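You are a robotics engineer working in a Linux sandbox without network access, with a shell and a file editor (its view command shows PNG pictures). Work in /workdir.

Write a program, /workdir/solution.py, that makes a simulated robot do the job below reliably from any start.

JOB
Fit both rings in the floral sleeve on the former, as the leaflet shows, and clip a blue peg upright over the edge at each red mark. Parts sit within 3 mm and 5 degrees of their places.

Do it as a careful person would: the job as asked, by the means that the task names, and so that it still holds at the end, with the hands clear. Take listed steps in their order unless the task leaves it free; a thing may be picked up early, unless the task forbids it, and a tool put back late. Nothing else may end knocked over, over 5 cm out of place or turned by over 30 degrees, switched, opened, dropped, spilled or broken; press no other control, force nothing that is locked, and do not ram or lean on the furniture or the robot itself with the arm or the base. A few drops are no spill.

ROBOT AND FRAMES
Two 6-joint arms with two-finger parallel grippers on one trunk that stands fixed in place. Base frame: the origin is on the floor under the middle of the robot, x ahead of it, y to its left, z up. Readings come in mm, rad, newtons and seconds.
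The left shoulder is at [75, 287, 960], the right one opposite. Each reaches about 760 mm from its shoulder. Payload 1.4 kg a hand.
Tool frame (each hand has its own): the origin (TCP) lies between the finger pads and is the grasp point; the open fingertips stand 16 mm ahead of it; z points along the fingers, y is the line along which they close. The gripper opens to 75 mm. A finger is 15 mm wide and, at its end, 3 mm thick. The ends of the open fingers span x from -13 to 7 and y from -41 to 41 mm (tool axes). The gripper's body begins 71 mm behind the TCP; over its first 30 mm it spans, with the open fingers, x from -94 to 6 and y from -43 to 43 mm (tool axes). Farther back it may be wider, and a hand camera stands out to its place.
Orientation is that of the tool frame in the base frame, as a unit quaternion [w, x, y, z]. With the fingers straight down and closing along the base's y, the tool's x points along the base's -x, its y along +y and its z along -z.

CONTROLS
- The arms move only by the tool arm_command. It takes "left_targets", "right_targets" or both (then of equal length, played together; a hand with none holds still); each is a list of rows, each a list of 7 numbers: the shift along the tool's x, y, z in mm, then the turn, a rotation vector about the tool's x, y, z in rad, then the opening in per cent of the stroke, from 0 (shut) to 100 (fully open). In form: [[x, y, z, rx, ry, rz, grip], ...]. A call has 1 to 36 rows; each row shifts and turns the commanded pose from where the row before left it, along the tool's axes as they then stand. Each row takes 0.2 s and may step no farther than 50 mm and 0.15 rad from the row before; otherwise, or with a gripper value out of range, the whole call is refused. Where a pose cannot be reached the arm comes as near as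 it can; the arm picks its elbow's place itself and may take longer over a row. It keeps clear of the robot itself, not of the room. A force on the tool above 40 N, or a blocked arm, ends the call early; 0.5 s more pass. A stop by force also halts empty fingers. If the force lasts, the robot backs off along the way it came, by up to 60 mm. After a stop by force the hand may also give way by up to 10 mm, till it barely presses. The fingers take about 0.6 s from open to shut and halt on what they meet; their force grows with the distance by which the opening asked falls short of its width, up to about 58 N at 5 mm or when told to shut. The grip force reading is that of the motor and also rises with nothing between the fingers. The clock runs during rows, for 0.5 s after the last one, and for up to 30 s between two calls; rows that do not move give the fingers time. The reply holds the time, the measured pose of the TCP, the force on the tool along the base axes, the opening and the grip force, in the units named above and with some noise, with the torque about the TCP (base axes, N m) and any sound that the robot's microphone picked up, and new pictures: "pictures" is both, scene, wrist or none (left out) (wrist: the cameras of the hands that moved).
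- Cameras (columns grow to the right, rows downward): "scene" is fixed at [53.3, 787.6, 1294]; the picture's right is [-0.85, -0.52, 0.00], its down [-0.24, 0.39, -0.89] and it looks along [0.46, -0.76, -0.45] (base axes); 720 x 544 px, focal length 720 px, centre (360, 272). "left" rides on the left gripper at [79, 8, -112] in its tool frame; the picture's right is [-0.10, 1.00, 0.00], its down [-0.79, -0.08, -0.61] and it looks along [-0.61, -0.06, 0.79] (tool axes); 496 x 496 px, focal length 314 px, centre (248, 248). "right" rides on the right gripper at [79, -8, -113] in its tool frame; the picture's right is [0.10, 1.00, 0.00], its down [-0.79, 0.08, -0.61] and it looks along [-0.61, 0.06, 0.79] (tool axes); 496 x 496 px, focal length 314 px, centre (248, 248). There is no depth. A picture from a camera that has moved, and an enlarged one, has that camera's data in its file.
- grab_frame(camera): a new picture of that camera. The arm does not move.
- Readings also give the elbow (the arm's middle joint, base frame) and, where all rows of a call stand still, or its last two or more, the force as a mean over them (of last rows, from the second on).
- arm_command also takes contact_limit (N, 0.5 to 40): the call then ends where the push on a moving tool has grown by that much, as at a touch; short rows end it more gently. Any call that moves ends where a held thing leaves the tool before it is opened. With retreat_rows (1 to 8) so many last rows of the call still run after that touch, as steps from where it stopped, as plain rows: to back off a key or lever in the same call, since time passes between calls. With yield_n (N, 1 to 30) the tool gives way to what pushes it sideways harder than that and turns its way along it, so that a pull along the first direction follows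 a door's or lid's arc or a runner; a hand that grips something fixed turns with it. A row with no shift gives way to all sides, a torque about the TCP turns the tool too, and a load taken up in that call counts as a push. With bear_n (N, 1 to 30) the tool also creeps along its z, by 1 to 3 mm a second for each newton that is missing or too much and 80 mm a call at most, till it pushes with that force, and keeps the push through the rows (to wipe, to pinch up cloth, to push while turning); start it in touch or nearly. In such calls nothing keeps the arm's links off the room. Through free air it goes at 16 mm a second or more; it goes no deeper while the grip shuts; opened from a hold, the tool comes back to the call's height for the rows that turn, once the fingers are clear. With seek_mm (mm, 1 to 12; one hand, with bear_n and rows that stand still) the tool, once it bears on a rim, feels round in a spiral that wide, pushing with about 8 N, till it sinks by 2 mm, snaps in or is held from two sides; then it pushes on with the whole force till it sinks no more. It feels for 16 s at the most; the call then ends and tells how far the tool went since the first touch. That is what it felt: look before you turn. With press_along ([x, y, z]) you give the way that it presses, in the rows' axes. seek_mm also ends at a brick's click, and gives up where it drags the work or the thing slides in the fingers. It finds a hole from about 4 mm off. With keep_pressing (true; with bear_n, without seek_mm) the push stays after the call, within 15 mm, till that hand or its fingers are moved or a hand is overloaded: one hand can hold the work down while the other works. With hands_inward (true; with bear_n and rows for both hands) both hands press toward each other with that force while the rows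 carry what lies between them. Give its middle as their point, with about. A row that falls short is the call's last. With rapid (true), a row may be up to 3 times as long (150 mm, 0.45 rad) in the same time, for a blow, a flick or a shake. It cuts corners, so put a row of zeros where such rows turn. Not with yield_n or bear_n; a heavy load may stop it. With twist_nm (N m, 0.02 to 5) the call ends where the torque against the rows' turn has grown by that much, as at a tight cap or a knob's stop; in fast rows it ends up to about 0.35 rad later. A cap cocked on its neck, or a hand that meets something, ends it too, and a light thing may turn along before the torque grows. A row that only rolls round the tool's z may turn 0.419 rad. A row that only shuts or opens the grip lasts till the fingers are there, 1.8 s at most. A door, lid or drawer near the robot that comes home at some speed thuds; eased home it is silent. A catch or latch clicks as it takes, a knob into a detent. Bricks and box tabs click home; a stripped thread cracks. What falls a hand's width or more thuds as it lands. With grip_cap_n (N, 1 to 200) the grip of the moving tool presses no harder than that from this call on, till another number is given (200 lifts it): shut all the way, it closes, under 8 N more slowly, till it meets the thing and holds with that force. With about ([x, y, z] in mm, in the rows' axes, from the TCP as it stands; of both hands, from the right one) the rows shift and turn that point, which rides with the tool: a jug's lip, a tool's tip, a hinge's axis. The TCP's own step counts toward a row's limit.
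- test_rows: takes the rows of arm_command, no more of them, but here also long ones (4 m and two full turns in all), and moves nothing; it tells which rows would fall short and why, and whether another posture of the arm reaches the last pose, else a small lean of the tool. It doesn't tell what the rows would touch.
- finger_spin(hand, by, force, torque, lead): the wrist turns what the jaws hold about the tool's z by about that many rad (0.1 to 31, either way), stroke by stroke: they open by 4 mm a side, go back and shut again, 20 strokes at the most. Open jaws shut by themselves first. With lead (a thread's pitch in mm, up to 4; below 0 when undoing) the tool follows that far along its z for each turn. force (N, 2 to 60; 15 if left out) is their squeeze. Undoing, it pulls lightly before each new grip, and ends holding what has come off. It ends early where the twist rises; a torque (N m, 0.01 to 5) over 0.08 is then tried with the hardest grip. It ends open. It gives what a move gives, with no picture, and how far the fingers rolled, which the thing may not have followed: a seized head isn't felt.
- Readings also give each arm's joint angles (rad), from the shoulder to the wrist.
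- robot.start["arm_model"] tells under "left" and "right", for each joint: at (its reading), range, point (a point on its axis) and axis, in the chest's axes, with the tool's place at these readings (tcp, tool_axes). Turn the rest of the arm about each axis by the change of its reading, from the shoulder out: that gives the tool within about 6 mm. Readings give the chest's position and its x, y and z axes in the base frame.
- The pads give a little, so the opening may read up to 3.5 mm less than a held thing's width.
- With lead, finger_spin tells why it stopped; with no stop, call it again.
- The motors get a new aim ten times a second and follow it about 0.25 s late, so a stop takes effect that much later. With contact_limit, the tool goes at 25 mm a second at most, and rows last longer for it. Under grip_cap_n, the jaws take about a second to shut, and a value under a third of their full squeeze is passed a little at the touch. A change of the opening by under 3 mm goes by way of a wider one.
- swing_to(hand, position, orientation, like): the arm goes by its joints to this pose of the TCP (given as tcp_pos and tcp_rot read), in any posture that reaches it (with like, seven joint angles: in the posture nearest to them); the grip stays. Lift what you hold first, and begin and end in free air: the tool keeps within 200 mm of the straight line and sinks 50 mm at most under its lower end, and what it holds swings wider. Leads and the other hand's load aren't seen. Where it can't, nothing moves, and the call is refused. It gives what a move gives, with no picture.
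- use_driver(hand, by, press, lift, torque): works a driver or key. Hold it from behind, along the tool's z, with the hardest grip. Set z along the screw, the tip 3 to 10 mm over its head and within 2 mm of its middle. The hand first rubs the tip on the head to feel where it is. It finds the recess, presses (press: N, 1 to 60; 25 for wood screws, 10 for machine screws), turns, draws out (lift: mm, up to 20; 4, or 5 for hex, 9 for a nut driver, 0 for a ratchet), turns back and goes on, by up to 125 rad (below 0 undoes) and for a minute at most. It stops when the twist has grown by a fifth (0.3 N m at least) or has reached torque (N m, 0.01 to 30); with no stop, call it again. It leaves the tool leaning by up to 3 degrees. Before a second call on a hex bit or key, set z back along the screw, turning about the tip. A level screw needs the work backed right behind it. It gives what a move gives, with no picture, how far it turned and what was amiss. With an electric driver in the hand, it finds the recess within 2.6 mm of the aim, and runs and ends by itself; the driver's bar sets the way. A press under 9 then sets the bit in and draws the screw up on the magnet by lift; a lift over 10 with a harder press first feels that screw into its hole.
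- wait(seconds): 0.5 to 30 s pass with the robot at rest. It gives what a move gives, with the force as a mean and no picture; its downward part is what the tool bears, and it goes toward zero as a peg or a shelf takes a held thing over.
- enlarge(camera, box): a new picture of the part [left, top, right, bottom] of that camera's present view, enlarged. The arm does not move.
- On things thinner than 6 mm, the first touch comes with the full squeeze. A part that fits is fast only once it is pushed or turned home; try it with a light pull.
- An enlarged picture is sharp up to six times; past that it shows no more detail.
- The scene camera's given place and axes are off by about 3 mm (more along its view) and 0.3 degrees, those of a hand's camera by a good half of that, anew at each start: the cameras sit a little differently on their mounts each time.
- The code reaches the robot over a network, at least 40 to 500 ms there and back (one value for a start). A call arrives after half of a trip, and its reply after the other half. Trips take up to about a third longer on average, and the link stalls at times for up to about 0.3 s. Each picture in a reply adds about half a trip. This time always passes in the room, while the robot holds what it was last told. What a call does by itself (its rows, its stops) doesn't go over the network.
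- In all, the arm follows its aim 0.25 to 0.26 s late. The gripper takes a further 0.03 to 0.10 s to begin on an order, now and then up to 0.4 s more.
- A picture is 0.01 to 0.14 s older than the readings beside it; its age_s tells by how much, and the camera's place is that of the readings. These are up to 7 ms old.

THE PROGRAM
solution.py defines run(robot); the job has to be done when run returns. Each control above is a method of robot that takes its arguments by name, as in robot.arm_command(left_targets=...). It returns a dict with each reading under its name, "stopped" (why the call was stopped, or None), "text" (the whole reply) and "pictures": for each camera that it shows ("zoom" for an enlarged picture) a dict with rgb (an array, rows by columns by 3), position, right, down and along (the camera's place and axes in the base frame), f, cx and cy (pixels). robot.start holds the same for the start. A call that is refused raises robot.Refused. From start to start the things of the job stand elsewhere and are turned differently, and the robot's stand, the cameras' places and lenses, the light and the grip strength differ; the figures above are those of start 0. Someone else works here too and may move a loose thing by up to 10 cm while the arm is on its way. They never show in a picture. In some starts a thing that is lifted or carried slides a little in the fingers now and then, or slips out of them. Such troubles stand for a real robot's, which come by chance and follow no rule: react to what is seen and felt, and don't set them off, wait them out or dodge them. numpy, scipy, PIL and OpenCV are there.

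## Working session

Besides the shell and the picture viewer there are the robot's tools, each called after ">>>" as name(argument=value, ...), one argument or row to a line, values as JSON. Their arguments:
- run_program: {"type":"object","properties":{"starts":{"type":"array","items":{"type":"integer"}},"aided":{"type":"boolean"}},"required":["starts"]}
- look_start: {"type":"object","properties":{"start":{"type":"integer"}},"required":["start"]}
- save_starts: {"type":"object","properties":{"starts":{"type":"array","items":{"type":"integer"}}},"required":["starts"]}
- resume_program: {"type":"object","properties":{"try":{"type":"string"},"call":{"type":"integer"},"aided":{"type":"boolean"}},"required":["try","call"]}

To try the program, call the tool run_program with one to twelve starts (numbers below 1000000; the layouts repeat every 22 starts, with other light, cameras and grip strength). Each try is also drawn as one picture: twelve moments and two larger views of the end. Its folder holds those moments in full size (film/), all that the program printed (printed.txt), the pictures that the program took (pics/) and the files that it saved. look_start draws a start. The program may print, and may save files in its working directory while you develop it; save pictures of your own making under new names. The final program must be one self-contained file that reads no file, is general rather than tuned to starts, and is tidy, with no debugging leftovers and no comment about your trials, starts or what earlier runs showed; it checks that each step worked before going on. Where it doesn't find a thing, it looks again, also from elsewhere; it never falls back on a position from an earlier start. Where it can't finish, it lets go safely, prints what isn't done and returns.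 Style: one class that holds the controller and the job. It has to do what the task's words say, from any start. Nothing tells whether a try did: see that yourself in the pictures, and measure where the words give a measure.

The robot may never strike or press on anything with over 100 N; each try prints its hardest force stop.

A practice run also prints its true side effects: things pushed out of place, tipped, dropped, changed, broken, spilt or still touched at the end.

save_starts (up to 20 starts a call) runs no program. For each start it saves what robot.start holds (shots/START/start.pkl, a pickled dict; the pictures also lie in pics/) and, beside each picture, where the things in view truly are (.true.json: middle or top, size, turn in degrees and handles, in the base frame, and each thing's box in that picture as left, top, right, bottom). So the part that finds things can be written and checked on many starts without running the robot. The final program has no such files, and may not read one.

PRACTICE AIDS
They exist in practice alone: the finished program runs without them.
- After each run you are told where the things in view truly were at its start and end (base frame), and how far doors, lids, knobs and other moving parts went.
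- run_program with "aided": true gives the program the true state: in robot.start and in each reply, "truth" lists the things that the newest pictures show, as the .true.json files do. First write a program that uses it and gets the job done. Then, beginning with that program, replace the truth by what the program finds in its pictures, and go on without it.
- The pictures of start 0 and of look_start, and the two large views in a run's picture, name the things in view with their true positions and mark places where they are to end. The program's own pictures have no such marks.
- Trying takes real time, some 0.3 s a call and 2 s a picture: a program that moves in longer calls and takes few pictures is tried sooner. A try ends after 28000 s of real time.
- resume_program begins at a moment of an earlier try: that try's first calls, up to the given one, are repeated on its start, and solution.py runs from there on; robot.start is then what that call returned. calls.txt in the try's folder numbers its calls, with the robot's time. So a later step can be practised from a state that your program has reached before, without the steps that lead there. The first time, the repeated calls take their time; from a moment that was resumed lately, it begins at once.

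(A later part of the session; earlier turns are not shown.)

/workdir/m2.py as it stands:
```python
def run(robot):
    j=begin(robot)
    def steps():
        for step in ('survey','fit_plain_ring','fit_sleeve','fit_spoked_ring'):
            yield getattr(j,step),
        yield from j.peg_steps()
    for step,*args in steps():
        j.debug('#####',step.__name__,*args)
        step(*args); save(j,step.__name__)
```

```bash
cd /workdir && ls && wc -l vis.py arm.py kit.py core.py job.py pegs.py dev.py m2.py build.py solution.py && ls runs | tail -30
```

```text
arm.py
base.py
build.py
core.py
couple.py
creep.py
creep2.py
dbg.py
dev.py
dry.py
dry1.py
em.py
exp1.py
exp2.py
exp3.py
exp4.py
fing.py
fing2.py
fing3.py
fing4.py
fm.pkl
fm.py
fm2.py
fr.py
geo.py
j.py
job.py
kin.py
kit.py
leaf.py
lib.py
log.txt
m0.png
m1.png
m1.py
m2.py
m3.py
m4.py
m5.py
mm.py
mont.py
montf.py
old
old2
pegm.py
pegs.py
pics
plot.py
reach.py
reach2.py
reach3.py
replay.py
runs
shots
solution.py
stalk.py
start0
summ.py
sv.py
t1.py
t2.py
t3.py
t4.py
turnreach.py
vis.py
   500 vis.py
    66 arm.py
   130 kit.py
   402 core.py
   293 job.py
   248 pegs.py
    72 dev.py
     9 m2.py
    10 build.py
  1727 solution.py
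  3457 total
002_start18
002_start2
004_start19
005_start13
005_start14
005_start18
006_start0
007_start19
008_start3
009_start3
010_start2
011_start4
012_start10
013_start4
014_start4
015_start4
016_start4
017_start4
018_start0
018_start4
```

```bash
cd /workdir && cat core.py
```

```text
from kit import *

HANDS = ('left', 'right')
STROKE = 75.0
FRICTION = np.array([5, 13, 10, 10, 5.5, 4.5]) * 1e-3    # how far each joint trails its command, rad
ROUGHNESS = np.array([2, 2.5, 4, 2, 1.5, 1.5]) * 1e-3    # how exactly a joint can be set, rad
PLAY = np.array([4, 1, 1, 1, 2, 2]) * 1e-3               # half the play between motor and link, rad
JOINT_SETS = [np.array(s, bool) for s in product((0, 1), repeat=6)][1:]
BOARD_HEIGHT = 750.0                                     # a first guess at a table top; the pictures correct it
NAMES = {'plain': 'plain ring', 'sleeve': 'sleeve', 'spoked': 'spoked ring'}


class Trouble(Exception):
    """A step did not work."""


def other(hand):
    return HANDS[hand == 'left']


def found(item, share=0.7, count=25):
    return item.seen >= count and item.share >= share


class Job:
    def __init__(self, robot):
        self.robot = robot
        self.readings = dict(robot.start)
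        self.board = np.eye(4)
        self.world = {}
        self.racked, self.clipped = set(range(9)), {}
        self.arms = {}
        for hand in HANDS:
            chain = calibrate_chain(make_chain(robot.start, hand))
            self.arms[hand] = Rec(chain=chain, q=chain.at, aim=chain.at, lag=np.outer(FRICTION, [-1, 1]),
                                  way=np.zeros(6), play=np.zeros(6), travel=np.zeros(6), grip=100.0,
                                  sightings=[], bodies={}, held=None, load=None, lens=make_view(robot.start['pictures'][hand]))
        self.note(robot.start)
        for arm in self.arms.values():
            arm.mount = inv(forward(arm.chain, arm.q)[0]) @ arm.lens.pose

    # ------------------------------------------------------------ readings and their errors

    def note(self, reply):
        """Takes in a reply; the joint readings are sharpened with the tool's finer position."""
        self.readings.update(reply)
        for hand, arm in self.arms.items():
            q = np.array(self.readings[hand + '_joint angles'])[JOINTS]
            w, x, y, z = self.readings[hand + '_tcp_rot']
            read = pose(self.readings[hand + '_tcp_pos'], Rotation.from_quat([x, y, z, w]).as_matrix())
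            tool, jacobian = forward(arm.chain, q)
            weight = 1 / spread(0.12, 0.05)
            a = jacobian * weight[:, None]
            q = q + np.linalg.solve(a.T @ a + np.eye(6) / 0.5e-3 ** 2, a.T @ (offset(read, tool) * weight))
            change = q - arm.q
            arm.play = np.clip(arm.play + change / PLAY, -1, 1)
            arm.travel = arm.travel + np.where(np.abs(change) > 0.8e-3, np.abs(change), 0)
            arm.q = q
        return reply

    def width(self, hand):
        return self.readings[hand + '_grip_width']

    def posture(self, hand, q, play=None):
        """The tool's pose as read (board frame), and the terms in which the reading's error is modelled."""
        arm = self.arms[hand]
        tool, jacobian = forward(arm.chain, q)
        base = carry(tool[:3, 3] - arm.chain.points[0])
        own = np.kron(np.eye(2), tool[:3, :3])
        load = (carry(tool[:3, :3] @ [-44, 0, -120]) @ jacobian)[2] / 500
        terms = np.c_[jacobian * 2.5 * DEG, base * spread(15, 2), own * spread(3, 1), jacobian * load * DEG,
                      jacobian * (q - arm.chain.at) * 0.7 * DEG, jacobian * PLAY * (arm.play if play is None else play)]
        to_board = np.kron(np.eye(2), self.board[:3, :3].T)
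        return Rec(q=q, pose=inv(self.board) @ tool, terms=to_board @ terms, jacobian=to_board @ jacobian,
                   travel=arm.travel + np.abs(q - arm.q))

    @staticmethod
    def stacked(postures):
        return Rec(**{key: np.array([vars(p)[key] for p in postures]) for key in ('q', 'terms', 'jacobian', 'travel')})

    @staticmethod
    def kinship(a, b):
        """Covariance of the reading errors between two stacks of postures."""
        near = np.exp(-0.5 * ((a.q[:, None] - b.q) ** 2).sum(2) / 0.6 ** 2)
        recent = np.exp(-np.abs(a.travel[:, None] - b.travel) / 0.02) * (0.3 * PLAY) ** 2
        out = (a.jacobian[:, None] * recent[:, :, None]) @ b.jacobian.transpose(0, 2, 1)
        out = (out + near[:, :, None, None] * doubt(1.5, 0.3)).transpose(0, 2, 1, 3).reshape(6 * len(a.q), -1)
        return out + a.terms.reshape(len(out), -1) @ b.terms.reshape(6 * len(b.q), -1).T

    def learn(self, hand, tool, point, unsure):
        """Adds a sighting of where the tool truly is, with the covariance that it has about that point."""
        arm = self.arms[hand]
        here = self.posture(hand, arm.q)
        lever = carry(tool[:3, 3] - point)
        here.error, here.doubt = offset(tool, here.pose), lever @ unsure @ lever.T + doubt(0.1, 0.03)
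        if len(arm.sightings) >= 40:
            qs = np.array([s.q for s in arm.sightings] + [arm.q])
            gaps = np.linalg.norm(qs[:, None] - qs, axis=2) + np.tril(np.full((len(qs),) * 2, 99.0))
            del arm.sightings[gaps.min(1)[:-4].argmin()]
        arm.sightings.append(here)
        arm.stack = self.stacked(arm.sightings)
        arm.precision = np.linalg.inv(self.kinship(arm.stack, arm.stack) + block_diag(*[s.doubt for s in arm.sightings]))
        arm.weights = arm.precision @ np.concatenate([s.error for s in arm.sightings])

    def truly(self, hand, here):
        arm = self.arms[hand]
        return nudge(here.pose, self.kinship(self.stacked([here]), arm.stack) @ arm.weights) if arm.sightings else here.pose

    def tool(self, hand):
        """The tool's true pose in the board's frame."""
        return self.truly(hand, self.posture(hand, self.arms[hand].q))

    def tool_doubt(self, hand, point):
        """The covariance of the tool's pose, about that point."""
        arm = self.arms[hand]
        here = self.posture(hand, arm.q)
        unsure = self.kinship(self.stacked([here]), self.stacked([here]))
        if arm.sightings:
            link = self.kinship(self.stacked([here]), arm.stack)
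            unsure = unsure - link @ arm.precision @ link.T
        lever = carry(point - self.truly(hand, here)[:3, 3])
        return lever @ unsure @ lever.T

    def solve(self, hand, goal, rounds=2):
        """Joint readings at which the tool truly stands at the goal, with the reach and joint room to spare."""
        chain = self.arms[hand].chain
        read = goal
        for _ in range(rounds):
            here = self.posture(hand, inverse(chain, self.board @ read)[0], np.zeros(6))
            read = goal @ inv(self.truly(hand, here)) @ here.pose
        return inverse(chain, self.board @ read)

    # ------------------------------------------------------------ planning

    def shoulder(self, hand):
        return apply(inv(self.board), self.arms[hand].chain.points[0])

    def reach(self, hand, *goals):
        """The reach that the arm has to spare at the hardest of the goals; a near joint limit counts too."""
        return min(min(spare, 200 * room) for _, spare, room in (self.solve(hand, goal, 1) for goal in goals))

    def best_tilt(self, hand, goals, low, high):
        """The tilt (from low to high degrees) that suits the goals which a function of it gives, with its cost."""
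        options = []
        for tilt in np.arange(low, high + 0.1, 2.0):
            spare = self.reach(hand, *goals(tilt * DEG))
            cost = tilt + 2 * max(tilt - 62, 0) + 2 * max(26 - spare, 0) + 1000 * (spare < 6)
            options.append(Rec(tilt=tilt * DEG, cost=cost))
            if spare > 26:
                break
        return min(options, key=lambda option: option.cost)

    def lifted(self, hand, goal, height):
        """The goal raised by that height; drawn in and turned to point away from the shoulder if the arm needs it."""
        back = unit((self.shoulder(hand) - goal[:3, 3]) * [1, 1, 0])
        swing = np.clip(wrap(bearing(-back) + np.pi / 2 - bearing(goal[:3, 1])), *np.array([-0.4, 0.4]) * height * DEG)
        options = []
        for ease in np.linspace(0, 1, 9):
            option = pose(goal[:3, 3] + height * (Z + ease * back), turn(Z * ease * swing) @ goal[:3, :3])
            options.append((self.reach(hand, option), option))
            if options[-1][0] > 10:
                break
        return max(options, key=lambda option: option[0])[1]

    def leaned(self, hand, goal, pivot):
        """The goal, with the fingers tipped up about the pivot no more than the arm's reach asks for."""
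        for extra in np.arange(0, 20, 1.0) * DEG:
            result = about(pivot, -goal[:3, 1] * extra) @ goal
            if self.reach(hand, result) > 7:
                return result
        raise Trouble('a place is out of reach')

    def clearance(self, hand, tool, width, *touched):
        """How near the hand and its load come there to the table and to what they are not meant to touch."""
        arm, width = self.arms[hand], round(width)
        if width not in arm.bodies:
            arm.bodies[width] = thing(hand_body(width, arm.mount), np.eye(4))
        riding = [moved(item, tool @ item.pose) for item in (arm.bodies[width], arm.load) if item]
        return min([apply(a.pose, a.cloud)[:, 2].min() + 12 for a in riding]
                   + [gap(a, b) for a in riding for name, b in self.world.items() if name not in touched])

    def vantage(self, hand, target, aside=0.0, distance=330.0, dip=40 * DEG):
        """A pose from which the hand's camera sees the target below its fingers; flatter where the reach asks for it."""
        for ease in np.linspace(0, 1, 11):
            heading, slope = bearing(target - self.shoulder(hand)) + aside * (1 - ease / 2), dip * (1 - ease / 2)
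            axes = tool_axes(heading, 70 * DEG - slope)
            eye = target + (distance + 80 * ease) * (np.sin(slope) * Z - np.cos(slope) * spoke(heading))
            goal = pose(eye - axes @ self.arms[hand].mount[:3, 3], axes)
            if self.reach(hand, goal) > 20:
                return goal
        raise Trouble('there is no place to look from')

    # ------------------------------------------------------------ moving

    def play(self, hand, aims):
        """Commands these joint angles in turn, with a row or more for each."""
        arm = self.arms[hand]
        aims, last, rows = list(aims), forward(arm.chain, arm.aim)[0], []
        while aims:
            here = forward(arm.chain, aims[0])[0]
            step = inv(last) @ here
            row = np.r_[step[:3, 3], rotvec(step[:3, :3]), arm.grip]
            if np.linalg.norm(row[:3]) > 49 or np.linalg.norm(row[3:6]) > 0.148:
                aims.insert(0, (arm.aim + aims[0]) / 2)
            else:
                rows.append(row.tolist())
                last, arm.aim = here, aims.pop(0)
        for first in range(0, len(rows), 36):
            reply = self.note(self.robot.arm_command(**{hand + '_targets': rows[first:first + 36]}))
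            self.debug_send(hand, len(rows))
            if reply['stopped']:
                self.debug('STOP', reply['text'])
                self.swing(hand, arm.q)
                raise Trouble(f'the {hand} arm was stopped: {reply["stopped"]}')

    def swing(self, hand, q):
        """Goes to these joint angles by swing_to, which also fixes what the arm is commanded to."""
        arm = self.arms[hand]
        goal = forward(arm.chain, q)[0]
        x, y, z, w = Rotation.from_matrix(goal[:3, :3]).as_quat()
        self.note(self.robot.swing_to(hand=hand, position=goal[:3, 3].tolist(), orientation=[w, x, y, z],
                                      like=np.insert(q, 2, 0.0).tolist()))
        arm.aim = q

    def led(self, hand, way_points):
        """Aims that bring the joints through the way points, each led by its friction."""
        arm = self.arms[hand]
        last, lead, aims = arm.q, arm.aim - arm.q, []
        for q in way_points:
            change = q - last
            going = np.abs(change) > 0.3e-3
            arm.way = np.where(going, np.sign(change), arm.way)
            lead = np.where(going, arm.lag[np.arange(6), (change > 0).astype(int)], lead)
            aims.append(np.clip(q + lead, *arm.chain.limits.T))
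            last = q
        return np.array(aims)

    def follow(self, hand, way_points, pace):
        """Runs through joint way points; pace is mm a row."""
        arm = self.arms[hand]
        self.debug_go(hand, way_points)
        last, steps = arm.q, []
        for q in way_points:
            count = int(np.linalg.norm((forward(arm.chain, q)[1] @ (q - last))[:3]) / pace * 0.9) + 1
            steps += list(np.linspace(last, q, count + 1)[1:])
            last = q
        self.play(hand, self.led(hand, steps))

    def straight(self, hand, last, *goals):
        """Joint way points along straight lines from a pose through the goals."""
        way_points = []
        for goal in goals:
            step = offset(goal, last)
            count = int(max(np.linalg.norm(step[:3]) / 42, np.linalg.norm(step[3:]) / 0.125)) + 1
            way_points += [self.solve(hand, nudge(last, step * (k + 1) / count))[0] for k in range(count)]
            last = goal
        return way_points

    def go(self, hand, *goals, pace=42.0):
        """Moves along straight lines through the goals."""
        self.follow(hand, self.straight(hand, self.tool(hand), *goals), pace)

    def travel(self, hand, goal):
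        """Goes up, across and down to the goal, so high that the hand and its load clear everything."""
        start, width = self.tool(hand), self.arms[hand].grip * STROKE / 100
        for height in np.arange(min(start[2, 3], goal[2, 3]), 460, 20):
            up, down = (self.lifted(hand, end, max(height - end[2, 3], 0)) for end in (start, goal))
            step = offset(down, up)
            count = int(np.linalg.norm(step[:3]) / 30 + np.linalg.norm(step[3:]) / 0.3) + 2
            across = np.linspace(self.solve(hand, up)[0], self.solve(hand, down)[0], count)
            if all(self.clearance(hand, self.truly(hand, self.posture(hand, q)), width) > 15 for q in across):
                way_points = self.straight(hand, start, up) + list(across[1:]) + self.straight(hand, down, goal)
                return self.follow(hand, way_points, 45.0)
        raise Trouble('there is no free way')

    def rise(self, hand, height, pace=12.0):
        """Moves straight up or down with the three joints that work in the arm's upright plane."""
        arm = self.arms[hand]
        tool = self.tool(hand)
        heights = np.linspace(0, height, int(abs(height) / pace) + 2)
        qs = np.array([self.solve(hand, raised(tool, h))[0] for h in heights])
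        self.follow(hand, arm.q + (qs[1:] - qs[0]) * [0, 1, 1, 1, 0, 0], pace)

    def settle(self, hand, goal, within, point=(0, 0, 0), axes=np.eye(3), tries=3):
        """Brings a point of the tool to its goal by small moves of few joints; within is a spread along the axes."""
        arm = self.arms[hand]
        scale = np.kron(np.eye(2), axes.T) / within[:, None]
        for attempt in range(tries + 1):
            tool = self.tool(hand)
            error = scale @ offset(goal @ pose(point), tool @ pose(point))
            if np.abs(error).max() < 1 or attempt == tries:
                self.debug_settled(hand, attempt, error * within)
                return np.abs(error).max() < 1
            rates = scale @ carry(tool[:3, :3] @ point) @ self.posture(hand, arm.q).jacobian
            options = []
            for used in JOINT_SETS:
                change = np.zeros(6)
                a = rates[:, used]
                change[used] = np.linalg.solve(a.T @ a + np.eye(used.sum()) / 0.1 ** 2, a.T @ error)
                rough = ROUGHNESS * used * np.where(change * arm.way < 0, 0.5, 0.35)
                options.append((((error - rates @ change) ** 2).sum() + ((rates * rough) ** 2).sum(), change))
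            change = min(options, key=lambda option: option[0])[1]
            change += PLAY * (np.sign(change) - arm.play) * (change != 0) * [1, 0, 0, 0, 0, 0]
            began = arm.q
            self.follow(hand, [arm.q + change], pace=8.0)
            done = arm.q - began
            side = (np.arange(6), (change > 0).astype(int))
            short = np.clip(change - done, -4e-3, 4e-3) * (np.abs(change) > 0.3e-3)
            arm.lag[side] = np.clip(arm.lag[side] + 0.4 * short, -2.2 * FRICTION, 2.2 * FRICTION)
            self.debug_settle(hand, error, change, done)

    def set_grip(self, hand, width):
        arm = self.arms[hand]
        arm.grip = 100 * width / STROKE
        self.play(hand, [arm.aim])

    # ------------------------------------------------------------ looking

    def snap(self, hand, point=None, size=None):
        """A new picture of that hand's camera; with a point, enlarged to show that size around it."""
        if point is None:
            return make_view(self.note(self.robot.grab_frame(camera=hand))['pictures'][hand])
        arm = self.arms[hand]
        camera = self.tool(hand) @ arm.mount
        half = np.clip(arm.lens.f * size / 2 / apply(inv(camera), point)[2], arm.lens.size.min() / 12, arm.lens.size.min() / 2)
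        middle = np.clip(project(arm.lens, camera, point), half, arm.lens.size - half)
        box = [int(n) for n in np.r_[middle - half, middle + half]]
        return make_view(self.note(self.robot.enlarge(camera=hand, box=box))['pictures']['zoom'])

    def camera(self, hand):
        """That hand's camera as expected, with what rides in front of it."""
        arm = self.arms[hand]
        place = self.tool(hand) @ arm.mount
        screens = [thing(hand_solids(self.width(hand)), np.eye(4))] + [arm.load] * (arm.held is not None)
        return Rec(pose=place, doubt=self.tool_doubt(hand, place[:3, 3]) + doubt(0.5, 0.15),
                   screens=[reframed(s, inv(arm.mount)) for s in screens])

    def carried(self, hand):
        """What that hand holds, in the board's frame."""
        return reframed(self.arms[hand].load, self.tool(hand))

    def match(self, hand, view, camera, things):
        """Fits the named things to a picture; the other things only hide."""
        screens = [item for name, item in self.world.items() if name not in things]
        screens.append(thing(hand_solids(self.width(other(hand)) + 2), self.tool(other(hand))))
        result = fit(view, camera, list(things.values()), screens)
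        result.things = dict(zip(things, result.things))
        return result

    def look(self, hand, point=None, size=None, view=None):
        """Takes a picture and learns from it where the hands, the things and what is held truly are."""
        arm = self.arms[hand]
        view = view or self.snap(hand, point, size)
        things = {name: moved(item, item.pose, item.doubt + item.slack) for name, item in self.world.items()}
        result = self.match(hand, view, self.camera(hand), things)
        self.debug_look(hand, view, result)
        result.view, result.good = view, result.score > 0.42
        if result.good:
            self.learn(hand, result.camera.pose @ inv(arm.mount), result.camera.pose[:3, 3], result.camera.doubt)
        for name, item in result.things.items():
            if result.good and found(item, 0.55):
                self.world[name] = item
            else:
                self.world[name].seen, self.world[name].share = item.seen, item.share * result.good
        result.camera.doubt = np.zeros((6, 6))
        result.camera.screens = result.camera.screens[:1]
        for holder in HANDS:
            if self.arms[holder].held is not None and (result.good or holder == hand):
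                self.track(holder, hand, result)
        return result

    def track(self, holder, hand, result):
        """Finds what a hand holds in a picture, and shares out the news between the hand's pose and its hold."""
        arm = self.arms[holder]
        load = self.carried(holder)
        load.doubt = load.doubt + load.slack
        if holder == hand:
            camera = moved(result.camera, self.tool(hand) @ arm.mount)
            before = load.doubt
        else:
            camera = result.camera
            before = load.doubt + self.tool_doubt(holder, load.pose[:3, 3]) + doubt(0.2, 0.1)
        outcome = self.match(hand, result.view, camera, {'load': moved(load, load.pose, before)})
        self.debug_look(hand, result.view, outcome, load)
        seen = outcome.things['load']
        if found(seen, 0.55):
            if holder != hand:
                self.learn(holder, seen.pose @ inv(arm.load.pose), seen.pose[:3, 3], seen.doubt + load.doubt)
                gain = load.doubt @ np.linalg.inv(before)
                seen.doubt = load.doubt - gain @ (before - seen.doubt) @ gain.T
            arm.load = reframed(seen, inv(self.tool(holder)))
        arm.load.seen, arm.load.share = seen.seen, seen.share

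    def calibrate_camera(self, hand, view):
        """Finds where the camera sits on its mount from the open fingers in its picture."""
        arm = self.arms[hand]
        camera = Rec(pose=arm.mount, doubt=doubt(2.5, 0), screens=[])
        result = fit(view, camera, [thing(finger_contours(self.width(hand)), np.eye(4))])
        self.debug('mount', hand, result.camera.pose[:3, 3], arm.mount[:3, 3], result.score)
        if found(result.things[0]):
            arm.mount = result.camera.pose
        return found(result.things[0])
```

```bash
cd /workdir && cat pegs.py
```

```text
    # ------------------------------------------------------------ turning the former

    def stand_by(self, hand):
        """Puts a hand where it is out of the other's way and its camera sees the top of the former."""
        aside, distance = (-25, 440) if hand == 'left' else (45, 500)
        goal = self.vantage(hand, Z * 110, aside * DEG, distance, 33 * DEG)
        if np.linalg.norm(goal[:3, 3] - self.tool(hand)[:3, 3]) > 40:
            self.travel(hand, goal)

    def post_tilt(self, hand, *angles):
        return self.best_tilt(hand, lambda tilt: [raised(post_pinch(a, tilt), 10) for a in angles], 42, 70)

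    def turn_former(self, hand, post, goal):
        """Turns the former by one of its posts, till that post stands at the goal's bearing."""
        self.stand_by(other(hand))
        for _ in range(3):
            begin = yaw_of(self.world['former'].pose) + post * 120 * DEG
            angle = wrap(goal - begin)
            if abs(angle) < 5 * DEG:
                return
            tilt = self.post_tilt(hand, begin, goal).tilt
            self.debug('turn', hand, post, begin / DEG, goal / DEG, tilt / DEG)

            def grasp(turned=0.0):
                return self.world['former'].pose @ post_pinch(post * 120 * DEG + turned, tilt)

            self.arms[hand].grip = 100 * 28 / STROKE
            self.travel(hand, self.lifted(hand, grasp(), 26))
            self.look(hand)
            axes = turn(Z * begin)
            self.settle(hand, raised(grasp(), 20), spread([2.5, 2, 4], 1.2), CORNER, axes)
            self.rise(hand, grasp()[2, 3] - self.tool(hand)[2, 3] + 1, pace=6)
            self.settle(hand, raised(grasp(), 0.5), spread([2.5, 2, 1.5], 1.2), CORNER, axes, tries=2)
            self.set_grip(hand, 0)
            self.debug('grip', self.width(hand))
            gripped = abs(self.width(hand) - POST_WIDTH) < 2.5
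            if gripped:
                arc = np.linspace(0, angle + 2.5 * DEG * np.sign(angle), int(abs(angle) / (4 * DEG)) + 2)
                self.go(hand, *[raised(grasp(turned), -3) for turned in arc[1:]])
            self.set_grip(hand, 28)
            self.rise(hand, 30)
            self.find_turn(other(hand), angle * gripped)
        raise Trouble('the former does not turn')

    def find_turn(self, hand, expected):
        """Measures how far the former has turned, and checks that all on it has come along."""
        before = {name: self.world[name] for name in ('former', 'sleeve', 'spoked')}

        def suppose(angle, unsure):
            motion = about(before['former'].pose[:3, 3], Z * angle)
            for name, item in before.items():
                self.world[name] = moved(item, motion @ item.pose, doubt([1.2, 1.2, 0], [0, 0, unsure * (name != 'sleeve')]))

        view, best = self.snap(hand, Z * 100, 260), None
        for angle in np.linspace(expected, 0, int(abs(expected) / (12 * DEG)) + 2):
            suppose(angle, 3.5)
            trial = self.match(hand, view, self.camera(hand), {name: self.world[name] for name in ('board', *before)})
            self.debug_look(hand, view, trial)
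            if best is None or trial.score > best.score:
                best = trial
            if found(trial.things['former'], 0.8) and found(trial.things['spoked'], 0.8):
                break
        suppose(wrap(yaw_of(best.things['former'].pose) - yaw_of(before['former'].pose)), 1.5)
        self.look(hand, view=view)
        self.debug('turned', 'former', self.world['former'].pose[:3, 3], yaw_of(self.world['former'].pose) / DEG, yaw_of(self.world['spoked'].pose) / DEG)
        self.on_former('spoked', SEAT)
        self.on_former('sleeve', LEDGE)

    # ------------------------------------------------------------ the pegs

    def peg_place(self, mark):
        """The pose of a peg whose jaws close evenly on the ring and the sleeve at that mark."""
        ring, sleeve = self.world['spoked'].pose, self.world['sleeve'].pose
        angle = yaw_of(ring) + MARKS[mark]
        rim = apply(sleeve, SLEEVE * spoke(angle - yaw_of(sleeve)) + Z * SLEEVE_HEIGHT)
        wall = min((rim - ring[:3, 3]) @ spoke(angle), SLEEVE)
        pivot = ring[:3, 3] * [1, 1, 0] + ((wall + RING - WIRE) / 2 + 2.1) * spoke(angle) + Z * (RIM + PEG_RISE)
        return pose(pivot, turn(Z * angle) @ turn(Y * PEG_ON_RAIL / 2))

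    def peg_tilt(self, hand, angle):
        """The tilt with which that hand best clips a peg on at that bearing."""
        place = pose(SLEEVE * spoke(angle) + Z * (RIM + PEG_RISE + 22), turn(Z * angle) @ turn(Y * PEG_ON_RAIL / 2))
        rack = [racked_peg(2) @ pose(yaw=10 * DEG)] if hand == 'left' else []
        return self.best_tilt(hand, lambda tilt: [p @ peg_pinch(-np.pi / 2, tilt) for p in [place] + rack], 36, 72)

    def grab_peg(self, hand, peg, hold):
        """Comes down on a standing peg and pinches its handles, which opens its jaws."""
        arm = self.arms[hand]
        arm.grip = 100 * 32 / STROKE
        grasp = self.world[peg].pose @ hold
        hover = next((z for z in (22, 34, 46) if self.clearance(hand, raised(grasp, z), 32, peg) > 10), 58)
        self.travel(hand, self.lifted(hand, grasp, hover))
        self.look(hand)
        if not found(self.world[peg], 0.45, 15):
            raise Trouble('a peg is not in its place')
        rest = self.world[peg].pose
        self.go(hand, raised(rest @ hold, 14), rest @ hold, pace=12)
        self.settle(hand, rest @ hold, spread([2, 1.5, 1.3], 1.5), CORNER, rest[:3, :3])
        self.set_grip(hand, 0)
        self.debug('grip', self.width(hand), self.readings[hand + '_finger_force'])
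        if not 3 < self.width(hand) < 10:
            self.set_grip(hand, 32)
            self.rise(hand, 25)
            raise Trouble('the fingers missed a peg')
        held = inv(self.tool(hand)) @ self.world.pop(peg).pose
        held = about(CORNER, np.cross(held[:3, 0], Y * np.sign(held[1, 0]))) @ held
        held[1, 3] = 0
        arm.held, arm.load = peg, thing(peg_solids(PEG_OPEN), held, slack=doubt(0.2, 0.2))
        self.unsure_hold(hand, 1.2, 2.0)

    def release_peg(self, hand):
        peg = self.arms[hand].held
        self.let_go(hand, 28)
        self.world[peg] = thing(peg_solids(PEG_ON_RAIL), self.world[peg].pose, doubt(1.2, 2.5), doubt(0.2, 0.3))
        self.rise(hand, 24)

    def rail_hold(self, hand, peg, place, tilt):
        """A pinch at that tilt on the peg, were it standing at that place on the rail, or None."""
        for askew, spare, room in ((5, 20, 8), (10, 8, 1)):
            hold = peg_pinch((askew - 90) * DEG, tilt)
            if self.reach(hand, place @ hold, raised(place @ hold, 26)) > spare and self.clearance(hand, place @ hold, 32, peg) > room:
                return hold

    def slide_peg(self, hand, peg, tilt):
        """Slides a peg along the rail to where the fingers can take it at that tilt."""
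        start = self.world[peg].pose
        places = (pose([PEG_SLOTS[0][0], y, PEG_SLOTS[0][2]], racked_peg(0)[:3, :3])
                  for y in np.arange(RAIL_END, start[1, 3], 15.0)[::-1])
        places = [place for place in places if self.rail_hold(hand, peg, place, tilt) is not None][:3]
        if not places:
            raise Trouble('a peg cannot be taken from the rail')
        holds = [peg_pinch(heading * DEG, lean * DEG) for heading in (-85, 85) for lean in (40, 30, 20, 10)]
        hold = max(holds, key=lambda h: min(30, self.reach(hand, raised(start @ h, 22), places[-1] @ h)))
        self.debug('slide', peg, start[1, 3], places[-1][1, 3], bearing(hold[:3, 2]) / DEG, np.arccos(-hold[2, 2]) / DEG)
        self.grab_peg(hand, peg, hold)
        goal = pose(places[-1][:3, 3] - self.carried(hand).pose[:3, 3]) @ self.tool(hand)
        self.go(hand, goal, pace=20)
        self.settle(hand, goal, spread([2, 4, 2], 2), CORNER, tries=2)
        self.release_peg(hand)
        place = pose([places[-1][0, 3], *self.world[peg].pose[1:3, 3]], places[-1][:3, :3])
        self.world[peg] = moved(self.world[peg], place, doubt([0.3, 2, 1.5], [3, 0.5, 0.5]))

    def fetch_peg(self, hand, tilt):
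        """Takes a peg off the rail: the left hand from the left end of the row, the right from the right end."""
        peg = (max if hand == 'left' else min)(self.racked, key=lambda name: self.world[name].pose[1, 3])
        if self.rail_hold(hand, peg, self.world[peg].pose, tilt) is None:
            self.slide_peg(hand, peg, tilt)
        hold = self.rail_hold(hand, peg, self.world[peg].pose, tilt)
        if hold is None:
            raise Trouble('a peg cannot be taken from the rail')
        self.debug('fetch', hand, peg, tilt / DEG, bearing(hold[:3, 2]) / DEG)
        self.grab_peg(hand, peg, hold)
        self.racked.remove(peg)
        self.rise(hand, 26)

    def peg_error(self, mark, place):
        """How a peg's pose differs from its place: outward, along the edge and up, then its turns about these."""
        return offset(inv(self.peg_place(mark)) @ place, np.eye(4))

    def watch_peg(self, hand, mark, own=True):
        self.watch(hand, self.peg_place(mark)[:3, 3] * [0.5, 0.5, 0.9], 200, own)

    def lower_peg(self, hand, mark):
        """Lines the held peg's open jaws up over the edge at a mark, and lowers them astride it."""
        arm = self.arms[hand]

        def stage(height):
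            return raised(self.peg_place(mark), height) @ inv(arm.load.pose)

        self.travel(hand, self.lifted(hand, stage(0), 34))
        self.unsure_hold(hand, 1.2, 2.0)
        self.watch_peg(hand, mark)
        self.go(hand, stage(21), pace=8)
        within = spread([0.9, 1.3, 3], [1.5, 1.5, 2.5])
        for _ in range(4):
            self.settle(hand, stage(21), 0.8 * within, apply(arm.load.pose, -Z * 30), self.peg_place(mark)[:3, :3])
            self.watch_peg(hand, mark)
            error = self.peg_error(mark, raised(self.carried(hand).pose, -21))
            self.debug('peg error', error[:3], error[3:] / DEG)
            error[:3] += np.cross(error[3:], -Z * 30)
            if (np.abs(error) < 1.3 * within).all():
                break
        self.rise(hand, stage(0)[2, 3] - self.tool(hand)[2, 3], pace=5)

    def seat_peg(self, hand, mark):
        """Brings the held peg, astride the edge, to its place and lets it bite."""
        arm = self.arms[hand]
        for _ in range(2):
            self.watch_peg(hand, mark, own=False)
            error = self.peg_error(mark, self.carried(hand).pose)
            self.debug('peg seat', error[:3], error[3:] / DEG)
            within = spread([1.6, 1.1, 1.0], [2, 2, 3])
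            if (np.abs(error) < within).all():
                break
            place = self.peg_place(mark)
            self.settle(hand, place @ inv(arm.load.pose), 0.8 * within, arm.load.pose[:3, 3], place[:3, :3], tries=2)
        self.release_peg(hand)

    def clip_peg(self, hand, mark):
        """Clips a peg from the rail over the edge at a mark, and sets it right where it is not."""
        tilt = self.peg_tilt(hand, yaw_of(self.peg_place(mark))).tilt
        self.stand_by(other(hand))
        self.fetch_peg(hand, tilt)
        peg = self.arms[hand].held
        self.lower_peg(hand, mark)
        for attempt in range(3):
            self.seat_peg(hand, mark)
            self.look(hand)
            self.look(other(hand), self.peg_place(mark)[:3, 3] * [0.5, 0.5, 0.9], 200)
            error = self.peg_error(mark, self.world[peg].pose)
            self.debug('peg placed', mark, error[:3], error[3:] / DEG, self.world[peg].share)
            self.on_former('spoked', SEAT)
            self.on_former('sleeve', LEDGE)
            if (np.abs(error) < spread([2.5, 1.8, 1.8], [3, 3.5, 5])).all() or attempt == 2:
                break
            self.grab_peg(hand, peg, peg_pinch(-np.pi / 2, tilt))
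        ring = self.world['spoked']
        self.clipped[mark] = inv(ring.pose) @ self.world.pop(peg).pose
        self.world['spoked'] = thing(ring.solids + peg_solids(PEG_ON_RAIL, self.clipped[mark]), ring.pose, ring.doubt, ring.slack)

    def plan_pegs(self):
        """The bearings at which the right and the left hand stop turning each post, and the hand for the peg before it."""
        def post(hand, angle):
            return self.post_tilt(hand, angle).cost

        def peg(hand, angle):
            return self.peg_tilt(hand, angle).cost

        def strain(*costs):
            return max(costs) + 0.1 * sum(costs)

        last = min(np.array([120, 125]) * DEG, key=lambda a: 8 * (a > 121 * DEG) + strain(
            post('left', a), post('right', a + 120 * DEG), peg('right', a + 20 * DEG), min(peg(h, a - 20 * DEG) for h in HANDS)))
        half = min(np.arange(160, 201, 10) * DEG, key=lambda a: strain(post('left', a), post('right', a), peg('right', a - 60 * DEG)))
        return half, last, min(HANDS, key=lambda hand: peg(hand, last - 20 * DEG))

    def peg_steps(self):
        """The steps that bring each mark within reach and clip a peg on it; the former ends as it stood."""
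        half, last, hand = self.plan_pegs()
        self.debug('plan', half / DEG, last / DEG, hand)
        first = round(wrap(240 * DEG - yaw_of(self.world['former'].pose)) / (120 * DEG))
        for post in range(first, first + 3):
            yield self.turn_former, 'right', post, half
            yield self.clip_peg, 'right', (3 * post - 2) % 9
            yield self.turn_former, 'left', post, last
            yield self.clip_peg, hand, (3 * post - 1) % 9
            yield self.clip_peg, 'right', 3 * post % 9
```

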